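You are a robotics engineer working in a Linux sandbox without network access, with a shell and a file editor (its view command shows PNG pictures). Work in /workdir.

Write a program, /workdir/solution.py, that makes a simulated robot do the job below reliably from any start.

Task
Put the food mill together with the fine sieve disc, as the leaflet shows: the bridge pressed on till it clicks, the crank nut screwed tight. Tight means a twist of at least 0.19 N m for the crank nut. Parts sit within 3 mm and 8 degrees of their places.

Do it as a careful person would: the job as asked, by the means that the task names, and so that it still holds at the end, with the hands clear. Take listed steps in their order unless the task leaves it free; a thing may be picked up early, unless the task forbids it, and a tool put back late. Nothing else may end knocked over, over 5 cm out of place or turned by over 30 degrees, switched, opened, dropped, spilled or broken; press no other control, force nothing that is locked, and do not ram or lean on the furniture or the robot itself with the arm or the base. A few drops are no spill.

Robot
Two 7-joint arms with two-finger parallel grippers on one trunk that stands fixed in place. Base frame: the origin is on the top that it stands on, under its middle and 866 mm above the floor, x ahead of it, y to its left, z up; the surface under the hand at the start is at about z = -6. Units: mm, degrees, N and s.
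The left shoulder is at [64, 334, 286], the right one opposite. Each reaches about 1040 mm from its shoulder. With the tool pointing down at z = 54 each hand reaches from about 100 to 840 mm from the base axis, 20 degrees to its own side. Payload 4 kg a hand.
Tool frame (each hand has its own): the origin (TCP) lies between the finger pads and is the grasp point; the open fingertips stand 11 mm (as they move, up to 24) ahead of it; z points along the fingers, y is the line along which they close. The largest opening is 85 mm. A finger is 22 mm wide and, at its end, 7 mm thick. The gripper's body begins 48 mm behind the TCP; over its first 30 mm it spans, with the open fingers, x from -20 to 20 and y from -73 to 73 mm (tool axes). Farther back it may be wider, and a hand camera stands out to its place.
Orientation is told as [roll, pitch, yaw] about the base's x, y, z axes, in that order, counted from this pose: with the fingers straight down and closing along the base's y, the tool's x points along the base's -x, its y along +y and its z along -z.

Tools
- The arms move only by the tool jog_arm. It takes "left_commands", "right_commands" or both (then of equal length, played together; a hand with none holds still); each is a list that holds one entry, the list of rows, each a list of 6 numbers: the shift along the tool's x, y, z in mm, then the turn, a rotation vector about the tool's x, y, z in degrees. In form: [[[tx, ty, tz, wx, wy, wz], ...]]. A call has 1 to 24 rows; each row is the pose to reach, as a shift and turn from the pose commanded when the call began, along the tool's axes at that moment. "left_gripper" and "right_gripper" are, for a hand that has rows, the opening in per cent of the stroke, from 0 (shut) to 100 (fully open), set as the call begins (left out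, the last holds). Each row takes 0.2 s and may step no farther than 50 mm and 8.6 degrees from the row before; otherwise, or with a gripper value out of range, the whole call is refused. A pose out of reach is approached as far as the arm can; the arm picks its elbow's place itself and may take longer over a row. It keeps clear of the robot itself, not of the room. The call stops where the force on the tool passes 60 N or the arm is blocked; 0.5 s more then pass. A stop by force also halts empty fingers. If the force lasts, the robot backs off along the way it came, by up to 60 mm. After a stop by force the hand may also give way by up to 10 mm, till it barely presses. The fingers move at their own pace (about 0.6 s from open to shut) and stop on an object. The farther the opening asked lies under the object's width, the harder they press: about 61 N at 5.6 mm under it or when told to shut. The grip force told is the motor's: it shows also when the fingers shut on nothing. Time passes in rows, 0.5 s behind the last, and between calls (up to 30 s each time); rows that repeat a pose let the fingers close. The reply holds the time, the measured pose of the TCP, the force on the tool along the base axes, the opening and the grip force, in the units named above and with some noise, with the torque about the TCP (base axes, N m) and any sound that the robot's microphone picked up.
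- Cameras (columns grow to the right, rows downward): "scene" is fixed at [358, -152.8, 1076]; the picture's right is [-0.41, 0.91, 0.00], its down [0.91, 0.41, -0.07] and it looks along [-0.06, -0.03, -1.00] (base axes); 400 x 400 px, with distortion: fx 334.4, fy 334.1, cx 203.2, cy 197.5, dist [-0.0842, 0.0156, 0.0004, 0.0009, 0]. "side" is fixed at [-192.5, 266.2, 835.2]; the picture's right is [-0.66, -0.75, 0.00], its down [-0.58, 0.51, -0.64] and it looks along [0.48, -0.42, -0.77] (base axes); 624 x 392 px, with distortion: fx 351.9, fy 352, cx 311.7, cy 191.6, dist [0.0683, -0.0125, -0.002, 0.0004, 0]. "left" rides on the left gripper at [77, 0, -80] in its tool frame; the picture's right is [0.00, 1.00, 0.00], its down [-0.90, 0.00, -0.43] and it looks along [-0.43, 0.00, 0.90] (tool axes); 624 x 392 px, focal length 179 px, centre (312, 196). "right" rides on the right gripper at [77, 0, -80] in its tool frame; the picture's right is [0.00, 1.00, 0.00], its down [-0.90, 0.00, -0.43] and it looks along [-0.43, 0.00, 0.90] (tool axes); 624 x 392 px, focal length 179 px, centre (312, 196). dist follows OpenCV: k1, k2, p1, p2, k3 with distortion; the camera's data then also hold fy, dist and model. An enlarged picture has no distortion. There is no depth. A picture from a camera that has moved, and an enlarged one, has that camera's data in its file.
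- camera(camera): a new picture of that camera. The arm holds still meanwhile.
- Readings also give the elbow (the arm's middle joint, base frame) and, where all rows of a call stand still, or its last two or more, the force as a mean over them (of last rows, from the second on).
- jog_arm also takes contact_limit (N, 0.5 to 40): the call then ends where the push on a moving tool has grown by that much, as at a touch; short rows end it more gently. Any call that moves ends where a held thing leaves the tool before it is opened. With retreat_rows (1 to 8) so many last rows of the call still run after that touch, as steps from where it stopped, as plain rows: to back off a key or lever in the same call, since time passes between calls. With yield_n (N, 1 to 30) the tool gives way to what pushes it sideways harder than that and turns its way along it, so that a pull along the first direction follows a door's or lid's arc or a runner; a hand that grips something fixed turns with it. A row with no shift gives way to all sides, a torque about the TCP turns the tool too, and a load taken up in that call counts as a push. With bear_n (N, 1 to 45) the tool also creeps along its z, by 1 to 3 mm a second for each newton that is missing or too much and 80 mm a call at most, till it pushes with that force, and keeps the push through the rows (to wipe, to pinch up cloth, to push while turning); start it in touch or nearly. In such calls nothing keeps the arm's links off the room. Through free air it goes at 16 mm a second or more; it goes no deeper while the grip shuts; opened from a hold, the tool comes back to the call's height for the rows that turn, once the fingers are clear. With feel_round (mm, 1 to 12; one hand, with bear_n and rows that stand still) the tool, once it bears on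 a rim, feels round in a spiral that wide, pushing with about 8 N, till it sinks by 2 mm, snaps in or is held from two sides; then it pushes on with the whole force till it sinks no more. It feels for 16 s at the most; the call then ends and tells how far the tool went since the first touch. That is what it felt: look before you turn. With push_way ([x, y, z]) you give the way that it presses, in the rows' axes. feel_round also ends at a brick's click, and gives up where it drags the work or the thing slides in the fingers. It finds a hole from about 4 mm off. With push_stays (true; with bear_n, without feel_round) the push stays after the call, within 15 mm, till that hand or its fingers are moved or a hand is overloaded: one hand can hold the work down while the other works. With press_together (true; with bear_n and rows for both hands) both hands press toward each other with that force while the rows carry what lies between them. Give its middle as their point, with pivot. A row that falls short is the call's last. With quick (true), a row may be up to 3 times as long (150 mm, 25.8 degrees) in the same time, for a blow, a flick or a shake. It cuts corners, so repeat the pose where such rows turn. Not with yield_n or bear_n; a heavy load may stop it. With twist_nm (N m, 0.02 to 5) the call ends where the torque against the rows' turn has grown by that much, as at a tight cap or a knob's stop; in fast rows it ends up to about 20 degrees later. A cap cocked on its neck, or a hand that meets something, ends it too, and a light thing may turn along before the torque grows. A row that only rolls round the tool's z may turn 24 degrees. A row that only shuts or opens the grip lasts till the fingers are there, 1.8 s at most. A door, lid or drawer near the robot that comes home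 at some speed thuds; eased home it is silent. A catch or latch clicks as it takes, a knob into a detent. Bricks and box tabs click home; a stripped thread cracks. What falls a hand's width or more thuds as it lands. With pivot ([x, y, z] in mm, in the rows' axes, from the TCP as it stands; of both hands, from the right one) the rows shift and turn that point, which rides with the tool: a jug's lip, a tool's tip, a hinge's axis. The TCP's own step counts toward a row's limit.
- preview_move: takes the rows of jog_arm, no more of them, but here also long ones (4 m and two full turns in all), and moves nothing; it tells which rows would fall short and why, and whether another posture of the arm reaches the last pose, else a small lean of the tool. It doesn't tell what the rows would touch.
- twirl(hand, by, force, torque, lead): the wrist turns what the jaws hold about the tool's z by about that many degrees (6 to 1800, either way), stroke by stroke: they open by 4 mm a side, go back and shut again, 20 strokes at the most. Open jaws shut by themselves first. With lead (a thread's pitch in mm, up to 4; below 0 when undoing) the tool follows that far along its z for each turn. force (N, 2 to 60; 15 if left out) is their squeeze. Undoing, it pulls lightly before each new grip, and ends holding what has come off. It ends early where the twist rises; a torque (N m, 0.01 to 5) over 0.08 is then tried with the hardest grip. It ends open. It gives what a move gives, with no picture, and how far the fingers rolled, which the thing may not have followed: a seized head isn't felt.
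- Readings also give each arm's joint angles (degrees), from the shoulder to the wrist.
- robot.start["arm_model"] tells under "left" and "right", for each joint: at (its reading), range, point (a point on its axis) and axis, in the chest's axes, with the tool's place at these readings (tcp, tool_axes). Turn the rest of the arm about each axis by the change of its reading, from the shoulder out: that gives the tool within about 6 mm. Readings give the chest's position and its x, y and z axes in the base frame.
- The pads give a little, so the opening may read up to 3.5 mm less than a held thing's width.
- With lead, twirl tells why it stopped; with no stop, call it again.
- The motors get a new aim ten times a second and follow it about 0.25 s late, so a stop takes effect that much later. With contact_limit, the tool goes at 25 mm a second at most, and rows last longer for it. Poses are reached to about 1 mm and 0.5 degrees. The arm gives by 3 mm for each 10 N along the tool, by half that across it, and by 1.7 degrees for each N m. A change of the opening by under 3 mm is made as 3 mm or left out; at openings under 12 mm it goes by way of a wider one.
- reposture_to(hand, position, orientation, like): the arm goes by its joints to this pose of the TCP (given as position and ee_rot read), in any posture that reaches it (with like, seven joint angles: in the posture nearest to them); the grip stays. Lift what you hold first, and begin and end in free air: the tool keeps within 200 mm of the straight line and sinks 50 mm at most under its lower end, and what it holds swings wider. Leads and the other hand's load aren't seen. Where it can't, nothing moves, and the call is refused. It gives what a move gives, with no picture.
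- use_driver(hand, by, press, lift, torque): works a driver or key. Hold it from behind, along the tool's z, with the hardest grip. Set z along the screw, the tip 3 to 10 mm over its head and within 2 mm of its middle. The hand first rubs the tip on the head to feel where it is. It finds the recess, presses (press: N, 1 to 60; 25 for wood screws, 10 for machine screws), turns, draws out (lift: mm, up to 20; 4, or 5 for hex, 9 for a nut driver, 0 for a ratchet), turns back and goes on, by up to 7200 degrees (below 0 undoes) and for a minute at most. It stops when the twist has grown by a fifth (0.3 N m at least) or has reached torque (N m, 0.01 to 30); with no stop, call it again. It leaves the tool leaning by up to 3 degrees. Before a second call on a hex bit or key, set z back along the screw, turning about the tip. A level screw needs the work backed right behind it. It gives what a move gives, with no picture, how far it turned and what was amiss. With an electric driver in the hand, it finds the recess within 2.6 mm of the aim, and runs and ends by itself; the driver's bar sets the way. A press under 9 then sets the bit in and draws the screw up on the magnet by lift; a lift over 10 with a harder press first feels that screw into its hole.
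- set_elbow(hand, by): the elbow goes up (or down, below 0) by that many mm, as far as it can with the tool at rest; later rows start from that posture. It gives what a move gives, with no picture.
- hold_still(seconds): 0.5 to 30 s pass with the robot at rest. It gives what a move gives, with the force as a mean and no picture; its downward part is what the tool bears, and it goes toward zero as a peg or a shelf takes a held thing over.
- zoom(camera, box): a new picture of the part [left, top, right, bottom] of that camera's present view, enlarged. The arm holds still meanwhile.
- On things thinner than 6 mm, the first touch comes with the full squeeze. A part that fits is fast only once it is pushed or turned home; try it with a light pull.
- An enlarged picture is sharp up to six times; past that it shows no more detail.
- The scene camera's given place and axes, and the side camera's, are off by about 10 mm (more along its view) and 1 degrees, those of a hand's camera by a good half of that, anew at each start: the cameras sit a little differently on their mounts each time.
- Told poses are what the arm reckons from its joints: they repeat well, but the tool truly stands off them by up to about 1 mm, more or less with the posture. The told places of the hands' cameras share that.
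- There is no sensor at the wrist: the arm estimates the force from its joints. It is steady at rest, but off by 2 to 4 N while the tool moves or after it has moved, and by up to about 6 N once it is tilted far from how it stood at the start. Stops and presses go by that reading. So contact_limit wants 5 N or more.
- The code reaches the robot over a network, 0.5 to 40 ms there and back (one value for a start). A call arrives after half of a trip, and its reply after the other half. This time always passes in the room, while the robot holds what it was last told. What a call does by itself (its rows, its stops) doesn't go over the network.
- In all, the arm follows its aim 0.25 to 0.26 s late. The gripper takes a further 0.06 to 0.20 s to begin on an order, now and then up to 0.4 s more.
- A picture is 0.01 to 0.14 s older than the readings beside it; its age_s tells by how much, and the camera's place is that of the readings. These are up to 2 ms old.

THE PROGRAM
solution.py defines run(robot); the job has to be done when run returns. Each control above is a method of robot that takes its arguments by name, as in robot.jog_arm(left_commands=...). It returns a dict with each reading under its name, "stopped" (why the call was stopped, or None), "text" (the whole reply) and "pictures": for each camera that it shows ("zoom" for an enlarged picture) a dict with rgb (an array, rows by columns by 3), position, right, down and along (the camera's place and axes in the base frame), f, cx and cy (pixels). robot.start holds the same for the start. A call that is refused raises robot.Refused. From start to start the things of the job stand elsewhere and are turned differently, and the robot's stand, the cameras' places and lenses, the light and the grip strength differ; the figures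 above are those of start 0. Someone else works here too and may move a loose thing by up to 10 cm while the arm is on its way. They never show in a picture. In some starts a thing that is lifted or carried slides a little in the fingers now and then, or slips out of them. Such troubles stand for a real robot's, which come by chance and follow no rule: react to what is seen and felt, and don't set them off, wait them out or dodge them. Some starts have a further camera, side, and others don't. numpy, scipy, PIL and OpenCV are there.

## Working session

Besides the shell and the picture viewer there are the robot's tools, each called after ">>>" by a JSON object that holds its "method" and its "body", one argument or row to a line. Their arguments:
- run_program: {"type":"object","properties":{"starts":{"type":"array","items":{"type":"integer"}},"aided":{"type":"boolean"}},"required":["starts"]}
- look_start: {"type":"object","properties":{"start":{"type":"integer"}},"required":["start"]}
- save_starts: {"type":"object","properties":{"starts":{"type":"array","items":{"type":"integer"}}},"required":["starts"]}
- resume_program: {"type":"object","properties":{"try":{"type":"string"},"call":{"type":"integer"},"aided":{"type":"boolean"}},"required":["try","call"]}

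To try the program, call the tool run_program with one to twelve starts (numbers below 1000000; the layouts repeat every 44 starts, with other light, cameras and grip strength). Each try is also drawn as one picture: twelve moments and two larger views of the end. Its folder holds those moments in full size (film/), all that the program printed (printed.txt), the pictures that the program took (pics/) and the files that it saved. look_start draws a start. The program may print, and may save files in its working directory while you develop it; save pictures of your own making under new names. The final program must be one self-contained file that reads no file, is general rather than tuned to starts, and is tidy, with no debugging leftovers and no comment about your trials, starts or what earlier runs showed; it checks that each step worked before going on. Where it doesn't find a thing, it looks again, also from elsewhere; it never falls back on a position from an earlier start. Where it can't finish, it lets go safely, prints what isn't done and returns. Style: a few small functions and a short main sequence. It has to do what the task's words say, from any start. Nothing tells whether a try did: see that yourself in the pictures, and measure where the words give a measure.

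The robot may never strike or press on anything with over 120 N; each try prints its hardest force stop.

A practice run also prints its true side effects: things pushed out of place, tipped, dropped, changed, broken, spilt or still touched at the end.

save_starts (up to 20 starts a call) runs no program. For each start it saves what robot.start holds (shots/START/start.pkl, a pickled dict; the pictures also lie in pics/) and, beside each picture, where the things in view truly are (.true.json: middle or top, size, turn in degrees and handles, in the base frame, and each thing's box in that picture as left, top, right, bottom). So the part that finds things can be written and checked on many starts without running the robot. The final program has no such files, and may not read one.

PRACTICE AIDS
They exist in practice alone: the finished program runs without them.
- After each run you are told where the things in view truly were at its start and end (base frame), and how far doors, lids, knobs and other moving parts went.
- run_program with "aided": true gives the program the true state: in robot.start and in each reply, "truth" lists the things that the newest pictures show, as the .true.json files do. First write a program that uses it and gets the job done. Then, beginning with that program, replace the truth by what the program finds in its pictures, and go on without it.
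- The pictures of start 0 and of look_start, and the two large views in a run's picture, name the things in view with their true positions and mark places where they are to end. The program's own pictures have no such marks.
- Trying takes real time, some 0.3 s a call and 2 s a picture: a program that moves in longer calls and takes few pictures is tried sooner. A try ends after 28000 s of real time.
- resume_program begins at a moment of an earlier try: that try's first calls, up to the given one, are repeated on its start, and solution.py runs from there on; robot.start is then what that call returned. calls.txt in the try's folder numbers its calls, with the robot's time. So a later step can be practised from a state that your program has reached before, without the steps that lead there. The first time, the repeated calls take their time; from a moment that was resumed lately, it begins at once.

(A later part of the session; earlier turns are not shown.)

>>> {"method": "run_program", "body": {
  "starts": [460,461,463,465,466,474,475,477,478,479,480,492]
}}

```text
start 460: the program ran to its end; ended at 1810 s after 810 calls; force stops 0; side effects: none; picture: runs/062_start460/film.png
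truly, at the start (base frame, mm): food mill pan middle [284.0, -19.0, 46.0], turned -87.0 degrees; fine sieve disc middle [152.0, 186.0, 16.0], turned -88.0 degrees; mill paddle middle [282.0, -217.0, 53.0], turned -67.0 degrees; mill crank middle [325.0, -345.0, 34.0], turned -87.0 degrees; mill bridge middle [408.0, -277.0, 18.0], turned -87.0 degrees; crank nut middle [171.0, -300.0, -2.0], turned -44.0 degrees; nutcracker lever middle [644.0, 160.0, 192.0], turned to -0.0 degrees (shut 0.0, open 62.0); food mill leaflet middle [591.0, -165.0, 124.0], turned -81.0 degrees; nutcracker middle [614.0, 158.0, 27.0], turned -86.0 degrees; citrus press lever middle [633.0, 410.0, 321.0], turned to -0.0 degrees (shut 0.0, open 65.0); food mill right board middle [327.0, -281.0, 12.0], turned -87.0 degrees; hazelnut cup middle [305.0, -501.0, 29.0], turned -116.0 degrees; nut mill crank middle [720.0, -245.0, 88.0], turned to 0.0 degrees (shut 0.0, open 360.0)
truly, at the end (base frame, mm): food mill pan middle [283.0, -19.0, 46.0], turned -85.0 degrees; fine sieve disc middle [327.0, -15.0, 34.0], turned -44.0 degrees; mill paddle middle [339.0, -14.0, 71.0], turned -88.0 degrees; mill crank middle [360.0, -11.0, 120.0], turned 7.0 degrees; mill bridge middle [328.0, -15.0, 93.0], turned 95.0 degrees; crank nut middle [329.0, -15.0, 118.0], turned 75.0 degrees; oat cup middle [316.0, -660.0, 29.0], turned -116.0 degrees; hazelnut cup middle [305.0, -501.0, 29.0], turned -116.0 degrees; citrus press lever middle [633.0, 410.0, 321.0], turned to -0.0 degrees (shut 0.0, open 65.0); raclette pan middle [320.0, 649.0, 2.0], turned 4.0 degrees; spinner lid middle [613.0, 699.0, 150.0], turned to -0.0 degrees (shut 0.0, open 100.0); juice glass middle [223.0, 440.0, 31.0],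 turned 94.0 degrees; raclette pan middle [417.0, 656.0, 2.0], turned 4.0 degrees; muesli bowl middle [511.0, -612.0, 18.0], turned 94.0 degrees; spinner basket middle [615.0, 699.0, 74.0], turned to -0.0 degrees (shut 0.0, open 360.0)
truly, parts that move: nutcracker lever turns from 0 (shut) to 62 (open) degrees: -0 at the start, -0 to -0 on the way, -0 at the end; citrus press lever turns from 0 (shut) to 65 (open) degrees: -0 at the start, -0 to -0 on the way, -0 at the end; nut mill crank turns from 0 (shut) to 360 (open) degrees: 0 at the start, 0 to 0 on the way, 0 at the end; spinner lid turns from 0 (shut) to 100 (open) degrees: -0 at the start, -0 to -0 on the way, -0 at the end; spinner basket turns from 0 (shut) to 360 (open) degrees: -0 at the start, -0 to -0 on the way, -0 at the end; salad spinner crank turns from 0 (shut) to 360 (open) degrees: -0 at the start, -0 to -0 on the way, -0 at the end
put on the crank: it slipped out of the fingers
put on the crank: something is in the way of the fingers
put on the crank: it has been moved
put on the crank: something is in the way of the fingers
put on the crank: it has been moved
The food mill is put together.

start 461: the program ran to its end; ended at 1149 s after 537 calls; force stops 0; side effects: none; picture: runs/062_start461/film.png
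truly, at the start (base frame, mm): food mill pan middle [293.0, 112.0, 44.0], turned -101.0 degrees; fine sieve disc middle [248.0, 342.0, 19.0], turned 170.0 degrees; mill paddle middle [254.0, -73.0, 51.0], turned -80.0 degrees; mill crank middle [272.0, -204.0, 32.0], turned -100.0 degrees; mill bridge middle [375.0, -159.0, 17.0], turned -100.0 degrees; crank nut middle [79.0, -147.0, -2.0], turned 97.0 degrees; food mill leaflet middle [586.0, -53.0, 124.0], turned -102.0 degrees; food mill right board middle [288.0, -144.0, 11.0], turned -100.0 degrees; nutcracker lever middle [697.0, 216.0, 188.0], turned to -0.0 degrees (shut 0.0, open 62.0); hazelnut cup middle [204.0, -339.0, 29.0], turned -130.0 degrees; citrus press lever middle [752.0, 460.0, 329.0], turned to -0.0 degrees (shut 0.0, open 65.0); food mill left board middle [349.0, 385.0, -2.0], turned -95.0 degrees; muesli bowl middle [377.0, -498.0, 19.0], turned 80.0 degrees; coarse sieve disc middle [415.0, 431.0, 19.0], turned -95.0 degrees
truly, at the end (base frame, mm): food mill pan middle [291.0, 123.0, 44.0], turned -110.0 degrees; fine sieve disc middle [331.0, 108.0, 33.0], turned 72.0 degrees; mill paddle middle [342.0, 104.0, 68.0], turned -112.0 degrees; mill crank middle [362.0, 99.0, 116.0], turned -17.0 degrees; mill bridge middle [331.0, 108.0, 90.0], turned 70.0 degrees; crank nut middle [333.0, 108.0, 114.0], turned -72.0 degrees; juice glass middle [360.0, 592.0, 31.0], turned 80.0 degrees; muesli bowl middle [377.0, -498.0, 19.0], turned 80.0 degrees; oat cup middle [176.0, -496.0, 29.0], turned -130.0 degrees; oat flaker crank middle [603.0, -569.0, 88.0], turned to 0.0 degrees (shut 0.0, open 360.0); coarse sieve disc middle [415.0, 431.0, 19.0], turned -95.0 degrees; food mill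 left board middle [349.0, 385.0, -2.0], turned -95.0 degrees; hazelnut cup middle [204.0, -339.0, 29.0], turned -130.0 degrees; raclette pan middle [313.0, 805.0, 2.0], turned -10.0 degrees; raclette pan middle [410.0, 788.0, 2.0], turned -10.0 degrees; citrus press lever middle [752.0, 460.0, 329.0], turned to -0.0 degrees (shut 0.0, open 65.0)
truly, parts that move: nutcracker lever turns from 0 (shut) to 62 (open) degrees: -0 at the start, -0 to -0 on the way, -0 at the end; citrus press lever turns from 0 (shut) to 65 (open) degrees: -0 at the start, -0 to -0 on the way, -0 at the end; oat flaker crank turns from 0 (shut) to 360 (open) degrees: 0 at the start, 0 to 0 on the way, 0 at the end
The food mill is put together.

start 463: the program ran to its end; ended at 1498 s after 685 calls; force stops 0; side effects: none; picture: runs/062_start463/film.png
truly, at the start (base frame, mm): food mill pan middle [382.0, 146.0, 44.0], turned -99.0 degrees; fine sieve disc middle [318.0, 422.0, 19.0], turned -10.0 degrees; mill paddle middle [307.0, -54.0, 52.0], turned -78.0 degrees; mill crank middle [326.0, -183.0, 33.0], turned -98.0 degrees; mill bridge middle [419.0, -134.0, 18.0], turned -98.0 degrees; crank nut middle [205.0, -149.0, 10.0], turned 24.0 degrees; nutcracker lever middle [735.0, 253.0, 195.0], turned to -0.0 degrees (shut 0.0, open 62.0); food mill leaflet middle [627.0, -24.0, 125.0], turned -98.0 degrees; food mill right board middle [340.0, -123.0, 12.0], turned -98.0 degrees; hazelnut cup middle [264.0, -321.0, 30.0], turned -128.0 degrees; food mill left board middle [403.0, 421.0, -2.0], turned -99.0 degrees; coarse sieve disc middle [468.0, 467.0, 19.0], turned -99.0 degrees; nutcracker middle [705.0, 257.0, 28.0], turned -98.0 degrees
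truly, at the end (base frame, mm): food mill pan middle [375.0, 151.0, 44.0], turned -102.0 degrees; fine sieve disc middle [416.0, 142.0, 33.0], turned -30.0 degrees; mill paddle middle [428.0, 139.0, 68.0], turned -103.0 degrees; mill crank middle [448.0, 138.0, 115.0], turned -8.0 degrees; mill bridge middle [417.0, 142.0, 90.0], turned 77.0 degrees; crank nut middle [419.0, 142.0, 113.0], turned -31.0 degrees; juice glass middle [382.0, 615.0, 33.0], turned 82.0 degrees; oat cup middle [241.0, -480.0, 30.0], turned -128.0 degrees; muesli bowl middle [442.0, -474.0, 22.0], turned 82.0 degrees; coarse sieve disc middle [468.0, 467.0, 19.0], turned -99.0 degrees; food mill left board middle [403.0, 421.0, -2.0], turned -99.0 degrees; hazelnut cup middle [264.0, -321.0, 30.0], turned -128.0 degrees
truly, parts that move: nutcracker lever turns from 0 (shut) to 62 (open) degrees: -0 at the start, -0 to -0 on the way, -0 at the end; citrus press lever turns from 0 (shut) to 65 (open) degrees: -0 at the start, -0 to -0 on the way, -0 at the end; oat flaker crank turns from 0 (shut) to 360 (open) degrees: 0 at the start, 0 to 0 on the way, 0 at the end
put in the paddle: it slipped out of the fingers
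put on the crank: the fingers missed it
put on the crank: something is in the way of the fingers
put on the crank: something is in the way of the fingers
The food mill is put together.

start 465: the program ran to its end; ended at 1539 s after 702 calls; force stops 0; side effects: none; picture: runs/062_start465/film.png
truly, at the start (base frame, mm): food mill pan middle [354.0, 102.0, 53.0], turned -104.0 degrees; fine sieve disc middle [297.0, 290.0, 25.0], turned 162.0 degrees; mill paddle middle [280.0, -82.0, 53.0], turned -43.0 degrees; mill crank middle [250.0, -201.0, 39.0], turned -104.0 degrees; mill bridge middle [355.0, -165.0, 23.0], turned -104.0 degrees; crank nut middle [105.0, -115.0, 4.0], turned -154.0 degrees; nutcracker lever middle [720.0, 169.0, 199.0], turned to -0.0 degrees (shut 0.0, open 62.0); food mill leaflet middle [579.0, -101.0, 130.0], turned -110.0 degrees; food mill left board middle [420.0, 366.0, 3.0], turned -104.0 degrees; food mill right board middle [269.0, -144.0, 17.0], turned -104.0 degrees; nutcracker middle [691.0, 176.0, 33.0], turned -104.0 degrees; coarse sieve disc middle [492.0, 403.0, 25.0], turned -104.0 degrees; muesli bowl middle [350.0, -521.0, 24.0], turned 76.0 degrees; hazelnut cup middle [189.0, -350.0, 35.0], turned -134.0 degrees; oat flaker crank middle [570.0, -608.0, 95.0], turned to 0.0 degrees (shut 0.0, open 360.0); citrus press lever middle [789.0, 409.0, 326.0], turned to -0.0 degrees (shut 0.0, open 65.0)
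truly, at the end (base frame, mm): food mill pan middle [354.0, 105.0, 53.0], turned -104.0 degrees; fine sieve disc middle [398.0, 95.0, 41.0], turned -80.0 degrees; mill paddle middle [409.0, 91.0, 78.0], turned -106.0 degrees; mill crank middle [431.0, 88.0, 128.0], turned -11.0 degrees; mill bridge middle [398.0, 94.0, 101.0], turned -104.0 degrees; crank nut middle [399.0, 94.0, 125.0], turned -19.0 degrees; juice glass middle [409.0, 568.0, 40.0], turned 76.0 degrees; muesli bowl middle [350.0, -521.0, 24.0], turned 76.0 degrees; oat flaker crank middle [570.0, -608.0, 95.0], turned to 0.0 degrees (shut 0.0, open 360.0); oat cup middle [149.0, -505.0, 35.0], turned -134.0 degrees; raclette pan middle [378.0, 783.0, 9.0], turned -14.0 degrees; hazelnut cup middle [189.0, -350.0, 35.0], turned -134.0 degrees; coarse sieve disc middle [492.0, 403.0, 25.0], turned -104.0 degrees; food mill left board middle [420.0, 366.0, 3.0], turned -104.0 degrees; raclette pan middle [472.0, 759.0, 9.0], turned -14.0 degrees; raclette cheese slice middle [280.0, 838.0, 6.0]
truly, parts that move: nutcracker lever turns from 0 (shut) to 62 (open) degrees: -0 at the start, -0 to -0 on the way, -0 at the end; oat flaker crank turns from 0 (shut) to 360 (open) degrees: 0 at the start, 0 to 0 on the way, 0 at the end; citrus press lever turns from 0 (shut) to 65 (open) degrees: -0 at the start, -0 to -0 on the way, -0 at the end
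put on the crank nut: it slipped out of the fingers
The food mill is put together.

start 466: the program ran to its end; ended at 1280 s after 591 calls; force stops 0; side effects: none; picture: runs/062_start466/film.png
truly, at the start (base frame, mm): food mill pan middle [280.0, 142.0, 48.0], turned -94.0 degrees; fine sieve disc middle [190.0, 361.0, 24.0], turned 157.0 degrees; mill paddle middle [250.0, -77.0, 49.0], turned 52.0 degrees; mill crank middle [243.0, -198.0, 38.0], turned -96.0 degrees; mill bridge middle [342.0, -145.0, 23.0], turned -96.0 degrees; crank nut middle [101.0, -196.0, 15.0], turned 98.0 degrees; food mill leaflet middle [524.0, -22.0, 129.0], turned -96.0 degrees; nut mill crank middle [640.0, -160.0, 94.0], turned to 0.0 degrees (shut 0.0, open 360.0); nutcracker lever middle [639.0, 252.0, 200.0], turned to -0.0 degrees (shut 0.0, open 62.0); food mill right board middle [255.0, -136.0, 18.0], turned -96.0 degrees; hazelnut cup middle [185.0, -336.0, 34.0], turned -126.0 degrees; food mill left board middle [321.0, 400.0, 3.0], turned -94.0 degrees
truly, at the end (base frame, mm): food mill pan middle [280.0, 137.0, 48.0], turned -93.0 degrees; fine sieve disc middle [322.0, 135.0, 37.0], turned 83.0 degrees; mill paddle middle [333.0, 134.0, 72.0], turned -96.0 degrees; mill crank middle [353.0, 135.0, 119.0], turned 0.0 degrees; mill bridge middle [322.0, 135.0, 93.0], turned -93.0 degrees; crank nut middle [323.0, 135.0, 116.0], turned 170.0 degrees; juice glass middle [275.0, 603.0, 36.0], turned 84.0 degrees; muesli bowl middle [369.0, -483.0, 26.0], turned 84.0 degrees; citrus press lever middle [674.0, 500.0, 331.0], turned to -0.0 degrees (shut 0.0, open 65.0); oat cup middle [168.0, -496.0, 34.0], turned -126.0 degrees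; coarse sieve disc middle [383.0, 452.0, 24.0], turned -94.0 degrees; oat flaker crank middle [599.0, -538.0, 94.0], turned to 0.0 degrees (shut 0.0, open 360.0); food mill left board middle [321.0, 400.0, 3.0], turned -94.0 degrees; raclette pan middle [310.0, 802.0, 8.0], turned -6.0 degrees; raclette pan middle [408.0, 791.0, 8.0], turned -6.0 degrees; hazelnut cup middle [185.0, -336.0, 34.0], turned -126.0 degrees
truly, parts that move: nut mill crank turns from 0 (shut) to 360 (open) degrees: 0 at the start, 0 to 0 on the way, 0 at the end; nutcracker lever turns from 0 (shut) to 62 (open) degrees: -0 at the start, -0 to -0 on the way, -0 at the end; citrus press lever turns from 0 (shut) to 65 (open) degrees: -0 at the start, -0 to -0 on the way, -0 at the end; oat flaker crank turns from 0 (shut) to 360 (open) degrees: 0 at the start, 0 to 0 on the way, 0 at the end
The food mill is put together.

start 474: the program ran to its end; ended at 1187 s after 546 calls; force stops 0; side effects: none; picture: runs/062_start474/film.png
truly, at the start (base frame, mm): food mill pan middle [354.0, 51.0, 51.0], turned -84.0 degrees; fine sieve disc middle [198.0, 328.0, 24.0], turned -121.0 degrees; mill paddle middle [311.0, -166.0, 59.0], turned -66.0 degrees; mill crank middle [361.0, -285.0, 39.0], turned -86.0 degrees; mill bridge middle [449.0, -218.0, 24.0], turned -86.0 degrees; crank nut middle [240.0, -297.0, 16.0], turned -176.0 degrees; nutcracker lever middle [674.0, 227.0, 220.0], turned to -0.0 degrees (shut 0.0, open 62.0); hazelnut cup middle [329.0, -434.0, 35.0], turned -116.0 degrees; food mill right board middle [361.0, -224.0, 18.0], turned -86.0 degrees; food mill leaflet middle [614.0, -81.0, 130.0], turned -86.0 degrees; citrus press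 lever middle [658.0, 477.0, 332.0], turned to -0.0 degrees (shut 0.0, open 65.0); nutcracker middle [640.0, 225.0, 37.0], turned -86.0 degrees; food mill left board middle [321.0, 318.0, 3.0], turned -86.0 degrees; coarse sieve disc middle [380.0, 379.0, 24.0], turned -86.0 degrees
truly, at the end (base frame, mm): food mill pan middle [353.0, 51.0, 51.0], turned -78.0 degrees; fine sieve disc middle [395.0, 60.0, 39.0], turned -7.0 degrees; mill paddle middle [407.0, 62.0, 75.0], turned -81.0 degrees; mill crank middle [427.0, 69.0, 123.0], turned 15.0 degrees; mill bridge middle [396.0, 60.0, 97.0], turned 102.0 degrees; crank nut middle [397.0, 61.0, 121.0], turned -143.0 degrees; oat cup middle [341.0, -594.0, 35.0], turned -116.0 degrees; juice glass middle [247.0, 506.0, 43.0], turned 94.0 degrees; citrus press lever middle [658.0, 477.0, 332.0], turned to -0.0 degrees (shut 0.0, open 65.0); hazelnut cup middle [329.0, -434.0, 35.0], turned -116.0 degrees; raclette pan middle [343.0, 715.0, 8.0], turned 4.0 degrees; raclette pan middle [246.0, 708.0, 8.0], turned 4.0 degrees; muesli bowl middle [536.0, -545.0, 23.0], turned 94.0 degrees; coarse sieve disc middle [380.0, 379.0, 24.0], turned -86.0 degrees; raclette pan middle [441.0, 723.0, 8.0], turned 4.0 degrees; spinner lid middle [637.0, 766.0, 156.0], turned to -0.0 degrees (shut 0.0, open 100.0)
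truly, parts that move: nutcracker lever turns from 0 (shut) to 62 (open) degrees: -0 at the start, -0 to -0 on the way, -0 at the end; citrus press lever turns from 0 (shut) to 65 (open) degrees: -0 at the start, -0 to -0 on the way, -0 at the end; spinner lid turns from 0 (shut) to 100 (open) degrees: -0 at the start, -0 to -0 on the way, -0 at the end; salad spinner crank turns from 0 (shut) to 360 (open) degrees: -0 at the start, -0 to -0 on the way, -0 at the end; nut mill crank turns from 0 (shut) to 360 (open) degrees: 0 at the start, 0 to 0 on the way, 0 at the end; raclette grill power button slides from 0 (shut) to 3 (open) mm: -0 at the start, -0 to -0 on the way, -0 at the end
The food mill is put together.

start 475: the program ran to its end; ended at 1220 s after 589 calls; force stops 0; side effects: none; picture: runs/062_start475/film.png
truly, at the start (base frame, mm): food mill pan middle [312.0, -32.0, 45.0], turned -86.0 degrees; fine sieve disc middle [159.0, 213.0, 18.0], turned -66.0 degrees; mill paddle middle [298.0, -231.0, 51.0], turned -62.0 degrees; mill crank middle [350.0, -345.0, 32.0], turned -82.0 degrees; mill bridge middle [425.0, -274.0, 16.0], turned -82.0 degrees; crank nut middle [203.0, -314.0, 3.0], turned 128.0 degrees; hazelnut cup middle [325.0, -510.0, 29.0], turned -115.0 degrees; nutcracker lever middle [655.0, 158.0, 204.0], turned to -0.0 degrees (shut 0.0, open 62.0); muesli bowl middle [534.0, -617.0, 20.0], turned 95.0 degrees; oat cup middle [340.0, -669.0, 29.0], turned -115.0 degrees; food mill right board middle [346.0, -285.0, 11.0], turned -82.0 degrees; food mill leaflet middle [600.0, -174.0, 124.0], turned -86.0 degrees; citrus press lever middle [636.0, 407.0, 320.0], turned to -0.0 degrees (shut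 0.0, open 65.0); nut mill crank middle [736.0, -246.0, 88.0], turned to 0.0 degrees (shut 0.0, open 360.0); oat flaker crank middle [771.0, -625.0, 88.0], turned to 0.0 degrees (shut 0.0, open 360.0); nutcracker middle [623.0, 155.0, 29.0], turned -85.0 degrees
truly, at the end (base frame, mm): food mill pan middle [309.0, -29.0, 45.0], turned -86.0 degrees; fine sieve disc middle [352.0, -26.0, 33.0], turned 62.0 degrees; mill paddle middle [364.0, -25.0, 69.0], turned -88.0 degrees; mill crank middle [385.0, -21.0, 118.0], turned 7.0 degrees; mill bridge middle [353.0, -26.0, 92.0], turned 94.0 degrees; crank nut middle [354.0, -25.0, 115.0], turned -136.0 degrees; hazelnut cup middle [325.0, -510.0, 29.0], turned -115.0 degrees; oat cup middle [340.0, -669.0, 29.0], turned -115.0 degrees; citrus press lever middle [636.0, 407.0, 320.0], turned to -0.0 degrees (shut 0.0, open 65.0); raclette pan middle [318.0, 640.0, 2.0], turned 5.0 degrees; spinner lid middle [611.0, 696.0, 151.0], turned to -0.0 degrees (shut 0.0, open 100.0); juice glass middle [225.0, 429.0, 33.0], turned 95.0 degrees; raclette pan middle [221.0, 630.0, 2.0], turned 5.0 degrees; raclette pan middle [416.0, 649.0, 2.0], turned 5.0 degrees; muesli bowl middle [534.0, -617.0, 20.0], turned 95.0 degrees; spinner basket middle [612.0, 696.0, 74.0], turned to -0.0 degrees (shut 0.0, open 360.0)
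truly, parts that move: nutcracker lever turns from 0 (shut) to 62 (open) degrees: -0 at the start, -0 to -0 on the way, -0 at the end; citrus press lever turns from 0 (shut) to 65 (open) degrees: -0 at the start, -0 to -0 on the way, -0 at the end; nut mill crank turns from 0 (shut) to 360 (open) degrees: 0 at the start, 0 to 0 on the way, 0 at the end; oat flaker crank turns from 0 (shut) to 360 (open) degrees: 0 at the start, 0 to 0 on the way, 0 at the end; spinner lid turns from 0 (shut) to 100 (open) degrees: -0 at the start, -0 to -0 on the way, -0 at the end; spinner basket turns from 0 (shut) to 360 (open) degrees: -0 at the start, -0 to -0 on the way, -0 at the end
The food mill is put together.

start 477: the program ran to its end; ended at 1478 s after 653 calls; force stops 0; side effects: none; picture: runs/062_start477/film.png
truly, at the start (base frame, mm): food mill pan middle [362.0, 145.0, 49.0], turned -94.0 degrees; fine sieve disc middle [271.0, 410.0, 21.0], turned 84.0 degrees; mill paddle middle [292.0, -49.0, 56.0], turned -73.0 degrees; mill crank middle [325.0, -180.0, 37.0], turned -93.0 degrees; mill bridge middle [421.0, -122.0, 21.0], turned -93.0 degrees; crank nut middle [166.0, -207.0, 6.0], turned 68.0 degrees; nutcracker lever middle [704.0, 288.0, 216.0], turned to -0.0 degrees (shut 0.0, open 62.0); food mill leaflet middle [604.0, -1.0, 126.0], turned -95.0 degrees; food mill right board middle [334.0, -117.0, 15.0], turned -93.0 degrees; nut mill crank middle [719.0, -123.0, 91.0], turned to 0.0 degrees (shut 0.0, open 360.0); hazelnut cup middle [274.0, -321.0, 31.0], turned -123.0 degrees; nutcracker middle [671.0, 290.0, 33.0], turned -93.0 degrees; food mill left board middle [351.0, 421.0, -1.0], turned -89.0 degrees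; coarse sieve disc middle [414.0, 477.0, 21.0], turned -89.0 degrees; muesli bowl middle [464.0, -458.0, 21.0], turned 87.0 degrees
truly, at the end (base frame, mm): food mill pan middle [362.0, 148.0, 49.0], turned -93.0 degrees; fine sieve disc middle [406.0, 145.0, 37.0], turned 157.0 degrees; mill paddle middle [418.0, 144.0, 74.0], turned -97.0 degrees; mill crank middle [440.0, 145.0, 124.0], turned -1.0 degrees; mill bridge middle [407.0, 145.0, 97.0], turned -93.0 degrees; crank nut middle [408.0, 146.0, 121.0], turned 124.0 degrees; juice glass middle [319.0, 622.0, 36.0], turned 87.0 degrees; oat cup middle [264.0, -480.0, 31.0], turned -123.0 degrees; coarse sieve disc middle [414.0, 477.0, 21.0], turned -89.0 degrees; muesli bowl middle [464.0, -458.0, 21.0], turned 87.0 degrees; food mill left board middle [351.0, 421.0, -1.0], turned -89.0 degrees; hazelnut cup middle [274.0, -321.0, 31.0], turned -123.0 degrees
truly, parts that move: nutcracker lever turns from 0 (shut) to 62 (open) degrees: -0 at the start, -0 to -0 on the way, -0 at the end; nut mill crank turns from 0 (shut) to 360 (open) degrees: 0 at the start, 0 to 0 on the way, 0 at the end; oat flaker crank turns from 0 (shut) to 360 (open) degrees: 0 at the start, 0 to 0 on the way, 0 at the end
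put on the bridge: it slipped out of the fingers
The food mill is put together.

start 478: the program ran to its end; ended at 1229 s after 564 calls; force stops 0; side effects: none; picture: runs/062_start478/film.png
truly, at the start (base frame, mm): food mill pan middle [332.0, 159.0, 44.0], turned -92.0 degrees; fine sieve disc middle [233.0, 417.0, 18.0], turned -58.0 degrees; mill paddle middle [321.0, -92.0, 44.0], turned 77.0 degrees; mill crank middle [284.0, -179.0, 32.0], turned -96.0 degrees; mill bridge middle [377.0, -126.0, 17.0], turned -96.0 degrees; crank nut middle [136.0, -174.0, 3.0], turned 60.0 degrees; nutcracker lever middle [681.0, 273.0, 217.0], turned to -0.0 degrees (shut 0.0, open 62.0); food mill leaflet middle [569.0, -8.0, 124.0], turned -96.0 degrees; food mill right board middle [295.0, -118.0, 12.0], turned -96.0 degrees; hazelnut cup middle [227.0, -319.0, 29.0], turned -126.0 degrees; food mill left board middle [348.0, 423.0, -3.0], turned -96.0 degrees; nutcracker middle [647.0, 276.0, 32.0], turned -96.0 degrees; citrus press lever middle [711.0, 521.0, 338.0], turned to -0.0 degrees (shut 0.0, open 65.0); coarse sieve disc middle [419.0, 474.0, 18.0], turned -96.0 degrees
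truly, at the end (base frame, mm): food mill pan middle [330.0, 161.0, 44.0], turned -92.0 degrees; fine sieve disc middle [372.0, 160.0, 33.0], turned 0.0 degrees; mill paddle middle [384.0, 159.0, 68.0], turned -95.0 degrees; mill crank middle [404.0, 161.0, 115.0], turned 1.0 degrees; mill bridge middle [373.0, 160.0, 90.0], turned 88.0 degrees; crank nut middle [374.0, 160.0, 113.0], turned 134.0 degrees; juice glass middle [307.0, 621.0, 35.0], turned 84.0 degrees; oat cup middle [211.0, -479.0, 29.0], turned -126.0 degrees; muesli bowl middle [412.0, -464.0, 19.0], turned 84.0 degrees; coarse sieve disc middle [419.0, 474.0, 18.0], turned -96.0 degrees; food mill left board middle [348.0, 423.0, -3.0], turned -96.0 degrees; oat flaker crank middle [643.0, -517.0, 88.0], turned to 0.0 degrees (shut 0.0, open 360.0); hazelnut cup middle [227.0, -319.0, 29.0], turned -126.0 degrees
truly, parts that move: nutcracker lever turns from 0 (shut) to 62 (open) degrees: -0 at the start, -0 to -0 on the way, -0 at the end; citrus press lever turns from 0 (shut) to 65 (open) degrees: -0 at the start, -0 to -0 on the way, -0 at the end; oat flaker crank turns from 0 (shut) to 360 (open) degrees: 0 at the start, 0 to 0 on the way, 0 at the end
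The food mill is put together.

start 479: the program ran to its end; ended at 1664 s after 724 calls; force stops 0; side effects: none; picture: runs/062_start479/film.png
truly, at the start (base frame, mm): food mill pan middle [299.0, 91.0, 51.0], turned 93.0 degrees; fine sieve disc middle [222.0, 306.0, 25.0], turned 133.0 degrees; mill paddle middle [241.0, -122.0, 59.0], turned -76.0 degrees; mill crank middle [269.0, -247.0, 39.0], turned -96.0 degrees; mill bridge middle [368.0, -198.0, 24.0], turned -96.0 degrees; crank nut middle [111.0, -194.0, 10.0], turned 107.0 degrees; nutcracker lever middle [668.0, 199.0, 215.0], turned to -0.0 degrees (shut 0.0, open 62.0); food mill right board middle [281.0, -188.0, 18.0], turned -96.0 degrees; food mill leaflet middle [549.0, -74.0, 130.0], turned -96.0 degrees; hazelnut cup middle [211.0, -389.0, 35.0], turned -126.0 degrees; nut mill crank middle [665.0, -212.0, 94.0], turned to 0.0 degrees (shut 0.0, open 360.0); nutcracker middle [636.0, 203.0, 36.0], turned -96.0 degrees; citrus press lever middle [700.0, 447.0, 335.0], turned to -0.0 degrees (shut 0.0, open 65.0); food mill left board middle [339.0, 353.0, 3.0], turned -96.0 degrees; muesli bowl middle [394.0, -536.0, 27.0], turned 84.0 degrees; coarse sieve disc middle [403.0, 399.0, 25.0], turned -96.0 degrees
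truly, at the end (base frame, mm): food mill pan middle [293.0, 94.0, 51.0], turned 93.0 degrees; fine sieve disc middle [250.0, 92.0, 39.0], turned 53.0 degrees; mill paddle middle [238.0, 92.0, 75.0], turned 91.0 degrees; mill crank middle [217.0, 88.0, 123.0], turned -173.0 degrees; mill bridge middle [249.0, 92.0, 97.0], turned -87.0 degrees; crank nut middle [248.0, 92.0, 121.0], turned 131.0 degrees; juice glass middle [300.0, 551.0, 40.0], turned 84.0 degrees; muesli bowl middle [394.0, -536.0, 27.0], turned 84.0 degrees; oat cup middle [194.0, -548.0, 35.0], turned -126.0 degrees; citrus press lever middle [700.0, 447.0, 335.0], turned to -0.0 degrees (shut 0.0, open 65.0); hazelnut cup middle [211.0, -389.0, 35.0], turned -126.0 degrees; coarse sieve disc middle [403.0, 399.0, 25.0], turned -96.0 degrees; raclette pan middle [336.0, 749.0, 8.0], turned -6.0 degrees; oat flaker crank middle [624.0, -590.0, 94.0], turned to 0.0 degrees (shut 0.0, open 360.0); raclette pan middle [433.0, 739.0, 8.0], turned -6.0 degrees; raclette pan middle [238.0, 760.0, 8.0], turned -6.0 degrees
truly, parts that move: nutcracker lever turns from 0 (shut) to 62 (open) degrees: -0 at the start, -0 to -0 on the way, -0 at the end; nut mill crank turns from 0 (shut) to 360 (open) degrees: 0 at the start, 0 to 0 on the way, 0 at the end; citrus press lever turns from 0 (shut) to 65 (open) degrees: -0 at the start, -0 to -0 on the way, -0 at the end; oat flaker crank turns from 0 (shut) to 360 (open) degrees: 0 at the start, 0 to 0 on the way, 0 at the end
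put in the fine sieve disc: the fingers missed it
The food mill is put together.

start 480: the program ran to its end; ended at 1985 s after 767 calls; force stops 0; side effects: none; picture: runs/062_start480/film.png
truly, at the start (base frame, mm): food mill pan middle [276.0, 190.0, 51.0], turned -75.0 degrees; fine sieve disc middle [158.0, 445.0, 24.0], turned 25.0 degrees; mill paddle middle [337.0, 22.0, 50.0], turned -122.0 degrees; mill crank middle [353.0, -120.0, 37.0], turned -80.0 degrees; mill bridge middle [434.0, -47.0, 21.0], turned -80.0 degrees; crank nut middle [177.0, -86.0, 3.0], turned -33.0 degrees; nutcracker lever middle [609.0, 417.0, 199.0], turned to -0.0 degrees (shut 0.0, open 62.0); food mill leaflet middle [574.0, 122.0, 129.0], turned -80.0 degrees; food mill right board middle [348.0, -62.0, 16.0], turned -80.0 degrees; citrus press lever middle [576.0, 665.0, 339.0], turned to -0.0 degrees (shut 0.0, open 65.0); nutcracker middle [579.0, 412.0, 32.0], turned -80.0 degrees; hazelnut cup middle [336.0, -274.0, 34.0], turned -110.0 degrees; food mill left board middle [246.0, 466.0, 2.0], turned -77.0 degrees; coarse sieve disc middle [294.0, 529.0, 24.0], turned -77.0 degrees
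truly, at the end (base frame, mm): food mill pan middle [275.0, 192.0, 51.0], turned -74.0 degrees; fine sieve disc middle [318.0, 204.0, 39.0], turned -137.0 degrees; mill paddle middle [330.0, 207.0, 76.0], turned -78.0 degrees; mill crank middle [350.0, 215.0, 125.0], turned 18.0 degrees; mill bridge middle [319.0, 204.0, 99.0], turned 105.0 degrees; crank nut middle [320.0, 205.0, 123.0], turned 78.0 degrees; citrus press lever middle [576.0, 665.0, 339.0], turned to -0.0 degrees (shut 0.0, open 65.0); coarse sieve disc middle [294.0, 529.0, 24.0], turned -77.0 degrees; nutcracker lever middle [609.0, 417.0, 199.0], turned to -0.0 degrees (shut 0.0, open 62.0); oat cup middle [364.0, -431.0, 34.0], turned -110.0 degrees; juice glass middle [162.0, 654.0, 39.0], turned 100.0 degrees; food mill left board middle [246.0, 466.0, 2.0], turned -77.0 degrees; citrus press middle [536.0, 658.0, 97.0], turned -80.0 degrees
truly, parts that move: nutcracker lever turns from 0 (shut) to 62 (open) degrees: -0 at the start, -0 to -0 on the way, -0 at the end; citrus press lever turns from 0 (shut) to 65 (open) degrees: -0 at the start, -0 to -0 on the way, -0 at the end; nut mill crank turns from 0 (shut) to 360 (open) degrees: 0 at the start, 0 to 0 on the way, 0 at the end
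put on the bridge: it slipped out of the fingers
The food mill is put together.

start 492: the program ran to its end; ended at 3710 s after 1468 calls; force stops 0; side effects: none; picture: runs/062_start492/film.png
truly, at the start (base frame, mm): food mill pan middle [364.0, 181.0, 44.0], turned -93.0 degrees; fine sieve disc middle [236.0, 374.0, 18.0], turned 37.0 degrees; mill paddle middle [313.0, -12.0, 50.0], turned -74.0 degrees; mill crank middle [341.0, -143.0, 31.0], turned -94.0 degrees; mill bridge middle [429.0, -85.0, 16.0], turned -94.0 degrees; crank nut middle [268.0, -98.0, 9.0], turned 138.0 degrees; food mill leaflet middle [610.0, 26.0, 123.0], turned -93.0 degrees; food mill right board middle [350.0, -80.0, 10.0], turned -94.0 degrees; nutcracker lever middle [709.0, 321.0, 198.0], turned to -0.0 degrees (shut 0.0, open 62.0); hazelnut cup middle [292.0, -295.0, 28.0], turned -123.0 degrees; food mill left board middle [349.0, 450.0, -3.0], turned -89.0 degrees; coarse sieve disc middle [408.0, 506.0, 18.0], turned -89.0 degrees
truly, at the end (base frame, mm): food mill pan middle [364.0, 184.0, 44.0], turned -92.0 degrees; fine sieve disc middle [408.0, 183.0, 33.0], turned 91.0 degrees; mill paddle middle [408.0, 194.0, 68.0], turned 1.0 degrees; mill crank middle [407.0, 214.0, 116.0], turned 91.0 degrees; mill bridge middle [407.0, 183.0, 90.0], turned -92.0 degrees; crank nut middle [-23.0, -81.0, -3.0], turned 19.0 degrees; juice glass middle [322.0, 649.0, 30.0], turned 87.0 degrees; oat cup middle [285.0, -455.0, 28.0], turned -123.0 degrees; coarse sieve disc middle [408.0, 506.0, 18.0], turned -89.0 degrees; food mill left board middle [349.0, 450.0, -3.0], turned -89.0 degrees; muesli bowl middle [484.0, -430.0, 20.0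], turned 87.0 degrees
truly, parts that move: nutcracker lever turns from 0 (shut) to 62 (open) degrees: -0 at the start, -0 to -0 on the way, -0 at the end; oat flaker crank turns from 0 (shut) to 360 (open) degrees: 0 at the start, 0 to 0 on the way, 0 at the end
put in the paddle: it slipped out of the fingers
put on the crank: it slipped out of the fingers
put on the crank nut: it slipped out of the fingers
put on the crank nut: the crank nut is nowhere to be seen
put on the crank nut: the crank nut is nowhere to be seen
put on the crank nut: the crank nut is nowhere to be seen
Not done: put on the crank nut; have the pan in its place; screw the crank nut tight; turn the crank away from the handle
```

```bash
cd /workdir && md5sum solution.py && wc -l solution.py && ls runs | tail -15 && ls runs/062_start492 && cat runs/062_start492/printed.txt | tail -30
```

```text
0e5cf1c7c67000c33b04bb3d29446045  solution.py
1337 solution.py
059_start448
060_start448
061_start448
062_start460
062_start461
062_start463
062_start465
062_start466
062_start474
062_start475
062_start477
062_start478
062_start479
062_start480
062_start492
calls.txt
film
film.png
pics
printed.txt
solution.py
put in the paddle: it slipped out of the fingers
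put on the crank: it slipped out of the fingers
put on the crank nut: it slipped out of the fingers
put on the crank nut: the crank nut is nowhere to be seen
put on the crank nut: the crank nut is nowhere to be seen
put on the crank nut: the crank nut is nowhere to be seen
Not done: put on the crank nut; have the pan in its place; screw the crank nut tight; turn the crank away from the handle
```

View /workdir/runs/062_start492/film.png

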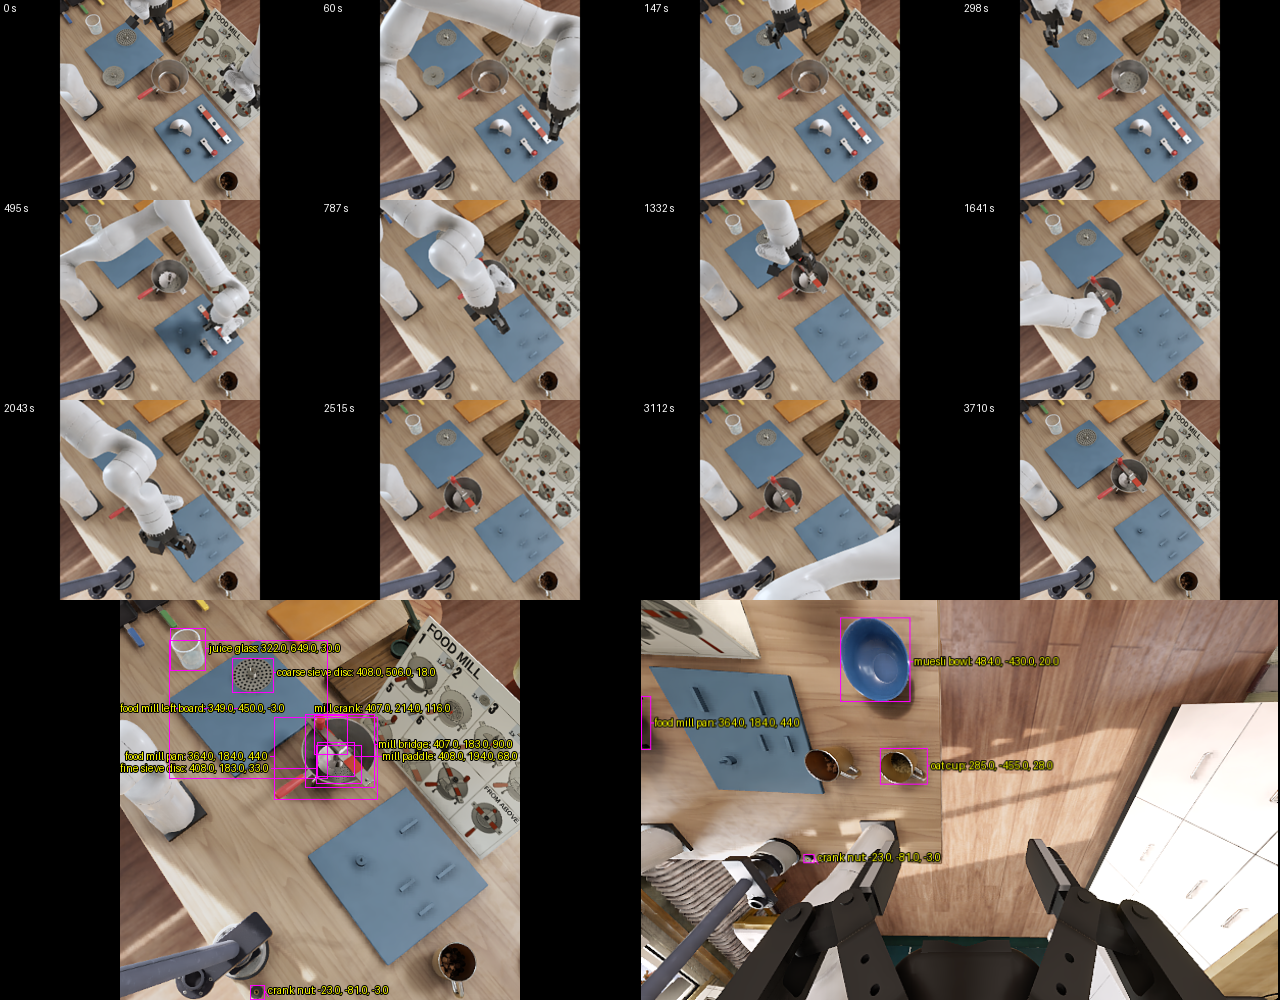

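```bash
cd /workdir && for d in runs/062_*; do echo "== $d $(md5sum < $d/solution.py | cut -c1-8)"; cat $d/printed.txt; echo; done; echo; grep -nE "open\(|truth|pickle|imwrite|imread|np\.load|np\.save|\bstart [0-9]|TODO|debug" solution.py; python -m pyflakes solution.py 2>/dev/null; tail -90 solution.py
```

```text
== runs/062_start460 0e5cf1c7
put on the crank: it slipped out of the fingers
put on the crank: something is in the way of the fingers
put on the crank: it has been moved
put on the crank: something is in the way of the fingers
put on the crank: it has been moved
The food mill is put together.

== runs/062_start461 0e5cf1c7
The food mill is put together.

== runs/062_start463 0e5cf1c7
put in the paddle: it slipped out of the fingers
put on the crank: the fingers missed it
put on the crank: something is in the way of the fingers
put on the crank: something is in the way of the fingers
The food mill is put together.

== runs/062_start465 0e5cf1c7
put on the crank nut: it slipped out of the fingers
The food mill is put together.

== runs/062_start466 0e5cf1c7
The food mill is put together.

== runs/062_start474 0e5cf1c7
The food mill is put together.

== runs/062_start475 0e5cf1c7
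The food mill is put together.

== runs/062_start477 0e5cf1c7
put on the bridge: it slipped out of the fingers
The food mill is put together.

== runs/062_start478 0e5cf1c7
The food mill is put together.

== runs/062_start479 0e5cf1c7
put in the fine sieve disc: the fingers missed it
The food mill is put together.

== runs/062_start480 0e5cf1c7
put on the bridge: it slipped out of the fingers
The food mill is put together.

== runs/062_start492 0e5cf1c7
put in the paddle: it slipped out of the fingers
put on the crank: it slipped out of the fingers
put on the crank nut: it slipped out of the fingers
put on the crank nut: the crank nut is nowhere to be seen
put on the crank nut: the crank nut is nowhere to be seen
put on the crank nut: the crank nut is nowhere to be seen
Not done: put on the crank nut; have the pan in its place; screw the crank nut tight; turn the crank away from the handle


def roll(arm, degrees):
    """Rolls the hand clockwise, following the thread."""
    angles = np.linspace(0, degrees, int(abs(degrees) / 8) + 2)[1:]
    arm.jog([(0, 0, THREAD_PITCH * a / 360, 0, 0, a) for a in angles])


def stroke(scene, idle):
    """Turns the nut with a fresh grip, in small steps once it is snug; tells after how many degrees it was tight."""
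    arm, turned = scene.right, 0
    wrist = arm.polar(arm.tool)[6]
    wrist = wrist if scene.past_snug and abs(wrist) < STROKE - 30 else STROKE
    grip_nut(scene, wrist)
    while turned < wrist + STROKE:
        step = 6 if scene.past_snug else 30
        roll(arm, step)
        turned, twist = turned + step, twist_on_knob(scene, idle)
        if twist > SNUG:
            scene.past_snug += step
        elif turned > 60:
            scene.past_snug = max(scene.past_snug - step, 0)
        if twist > TIGHT:
            roll(arm, -8)
            return turned
    return np.inf


def point_crank(scene, degrees, within):
    """Turns the crank to a heading by the nut, which takes it along."""
    for _ in range(4):
        miss = heading(turn(Z, -degrees) @ scene.at['crank'])
        if abs(miss) < within:
            return
        grip_nut(scene, miss / 2)
        roll(scene.right, miss)
        let_go(scene.right)
        for name in ('paddle', 'crank'):
            scene.at[name] = scene.at[name] @ turn(Z, -miss)
        review(scene, 'nut')
    raise Trouble('the crank does not follow')


def tighten_nut(scene):
    """Holds the crank and turns the nut well past snug, till two fresh grips in a row find it tight at once."""
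    review(scene, 'nut')
    point_crank(scene, crank_heading(scene), 12)
    idle, strokes = cage_knob(scene), [np.inf]
    while sum(strokes[-2:]) > 42 or scene.past_snug < 180:
        if len(strokes) > 30:
            raise Trouble('the nut does not get tight')
        strokes.append(stroke(scene, idle))
    let_go(scene.right)
    let_go(scene.left)
    scene.left.park()
    scene.at['nut'] = pose((*scene.at['nut'][:2, 3], scene.at['pan'][2, 3] + 21 * scene.scale))
    scene.at['crank'] = upright(scene.at['crank'][:3, 3], heading(scene.at['crank']))
    review(scene, 'nut')


STEPS = [('find the pan', get_bearings),
         ('put in the fine sieve disc', partial(put_on, name='disc')),
         ('put in the paddle', partial(put_on, name='paddle')),
         ('put on the bridge', partial(put_on, name='bridge')),
         ('press the bridge till it clicks', press_bridge),
         ('put on the crank', partial(put_on, name='crank')),
         ('put on the crank nut', partial(put_on, name='nut')),
         ('have the pan in its place', return_pan),
         ('screw the crank nut tight', tighten_nut),
         ('turn the crank away from the handle', lambda scene: point_crank(scene, heading(scene.at['pan']) + 93, 4))]


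def attempt(scene, title, step, patience=24):
    """Tries a step, with free hands each time, till it works; tells whether it did."""
    while patience > 0:
        try:
            clear_hands(scene)
            step(scene)
            return True
        except (Trouble, scene.robot.Refused) as trouble:
            print(f'{title}: {trouble}')
            patience -= 8 if isinstance(trouble, Lost) else 1
    return False


def run(robot):
    scene, to_do = Scene(robot), list(STEPS)
    while to_do and attempt(scene, *to_do[0]):
        del to_do[0]
    attempt(scene, 'leave the pan in its place', return_pan)
    attempt(scene, 'take the hands away', lambda scene: [arm.park() for arm in scene.arms])
    print('Not done: ' + '; '.join(title for title, _ in to_do) if to_do else 'The food mill is put together.')
```

```bash
cd /workdir && grep -n "def tighten" -A70 solution.py | head -150; tail -12 runs/062_start480/calls.txt | cut -c1-260
```

```text
1289:def tighten_nut(scene):
1290-    """Holds the crank and turns the nut well past snug, till two fresh grips in a row find it tight at once."""
1291-    review(scene, 'nut')
1292-    point_crank(scene, crank_heading(scene), 12)
1293-    idle, strokes = cage_knob(scene), [np.inf]
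1294-    while sum(strokes[-2:]) > 42 or scene.past_snug < 180:
1295-        if len(strokes) > 30:
1296-            raise Trouble('the nut does not get tight')
1297-        strokes.append(stroke(scene, idle))
1298-    let_go(scene.right)
1299-    let_go(scene.left)
1300-    scene.left.park()
1301-    scene.at['nut'] = pose((*scene.at['nut'][:2, 3], scene.at['pan'][2, 3] + 21 * scene.scale))
1302-    scene.at['crank'] = upright(scene.at['crank'][:3, 3], heading(scene.at['crank']))
1303-    review(scene, 'nut')
1304-
1305-
1306-STEPS = [('find the pan', get_bearings),
1307-         ('put in the fine sieve disc', partial(put_on, name='disc')),
1308-         ('put in the paddle', partial(put_on, name='paddle')),
1309-         ('put on the bridge', partial(put_on, name='bridge')),
1310-         ('press the bridge till it clicks', press_bridge),
1311-         ('put on the crank', partial(put_on, name='crank')),
1312-         ('put on the crank nut', partial(put_on, name='nut')),
1313-         ('have the pan in its place', return_pan),
1314-         ('screw the crank nut tight', tighten_nut),
1315-         ('turn the crank away from the handle', lambda scene: point_crank(scene, heading(scene.at['pan']) + 93, 4))]
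1316-
1317-
1318-def attempt(scene, title, step, patience=24):
1319-    """Tries a step, with free hands each time, till it works; tells whether it did."""
1320-    while patience > 0:
1321-        try:
1322-            clear_hands(scene)
1323-            step(scene)
1324-            return True
1325-        except (Trouble, scene.robot.Refused) as trouble:
1326-            print(f'{title}: {trouble}')
1327-            patience -= 8 if isinstance(trouble, Lost) else 1
1328-    return False
1329-
1330-
1331-def run(robot):
1332-    scene, to_do = Scene(robot), list(STEPS)
1333-    while to_do and attempt(scene, *to_do[0]):
1334-        del to_do[0]
1335-    attempt(scene, 'leave the pan in its place', return_pan)
1336-    attempt(scene, 'take the hands away', lambda scene: [arm.park() for arm in scene.arms])
1337-    print('Not done: ' + '; '.join(title for title, _ in to_do) if to_do else 'The food mill is put together.')
756 1956.8 s jog_arm
757 1959.3 s jog_arm
758 1960.3 s jog_arm
759 1962.0 s jog_arm
760 1962.0 s zoom
761 1966.8 s jog_arm
762 1969.3 s jog_arm
763 1970.2 s jog_arm
764 1970.2 s zoom
765 1981.1 s jog_arm
766 1982.8 s jog_arm
767 1984.5 s jog_arm
```

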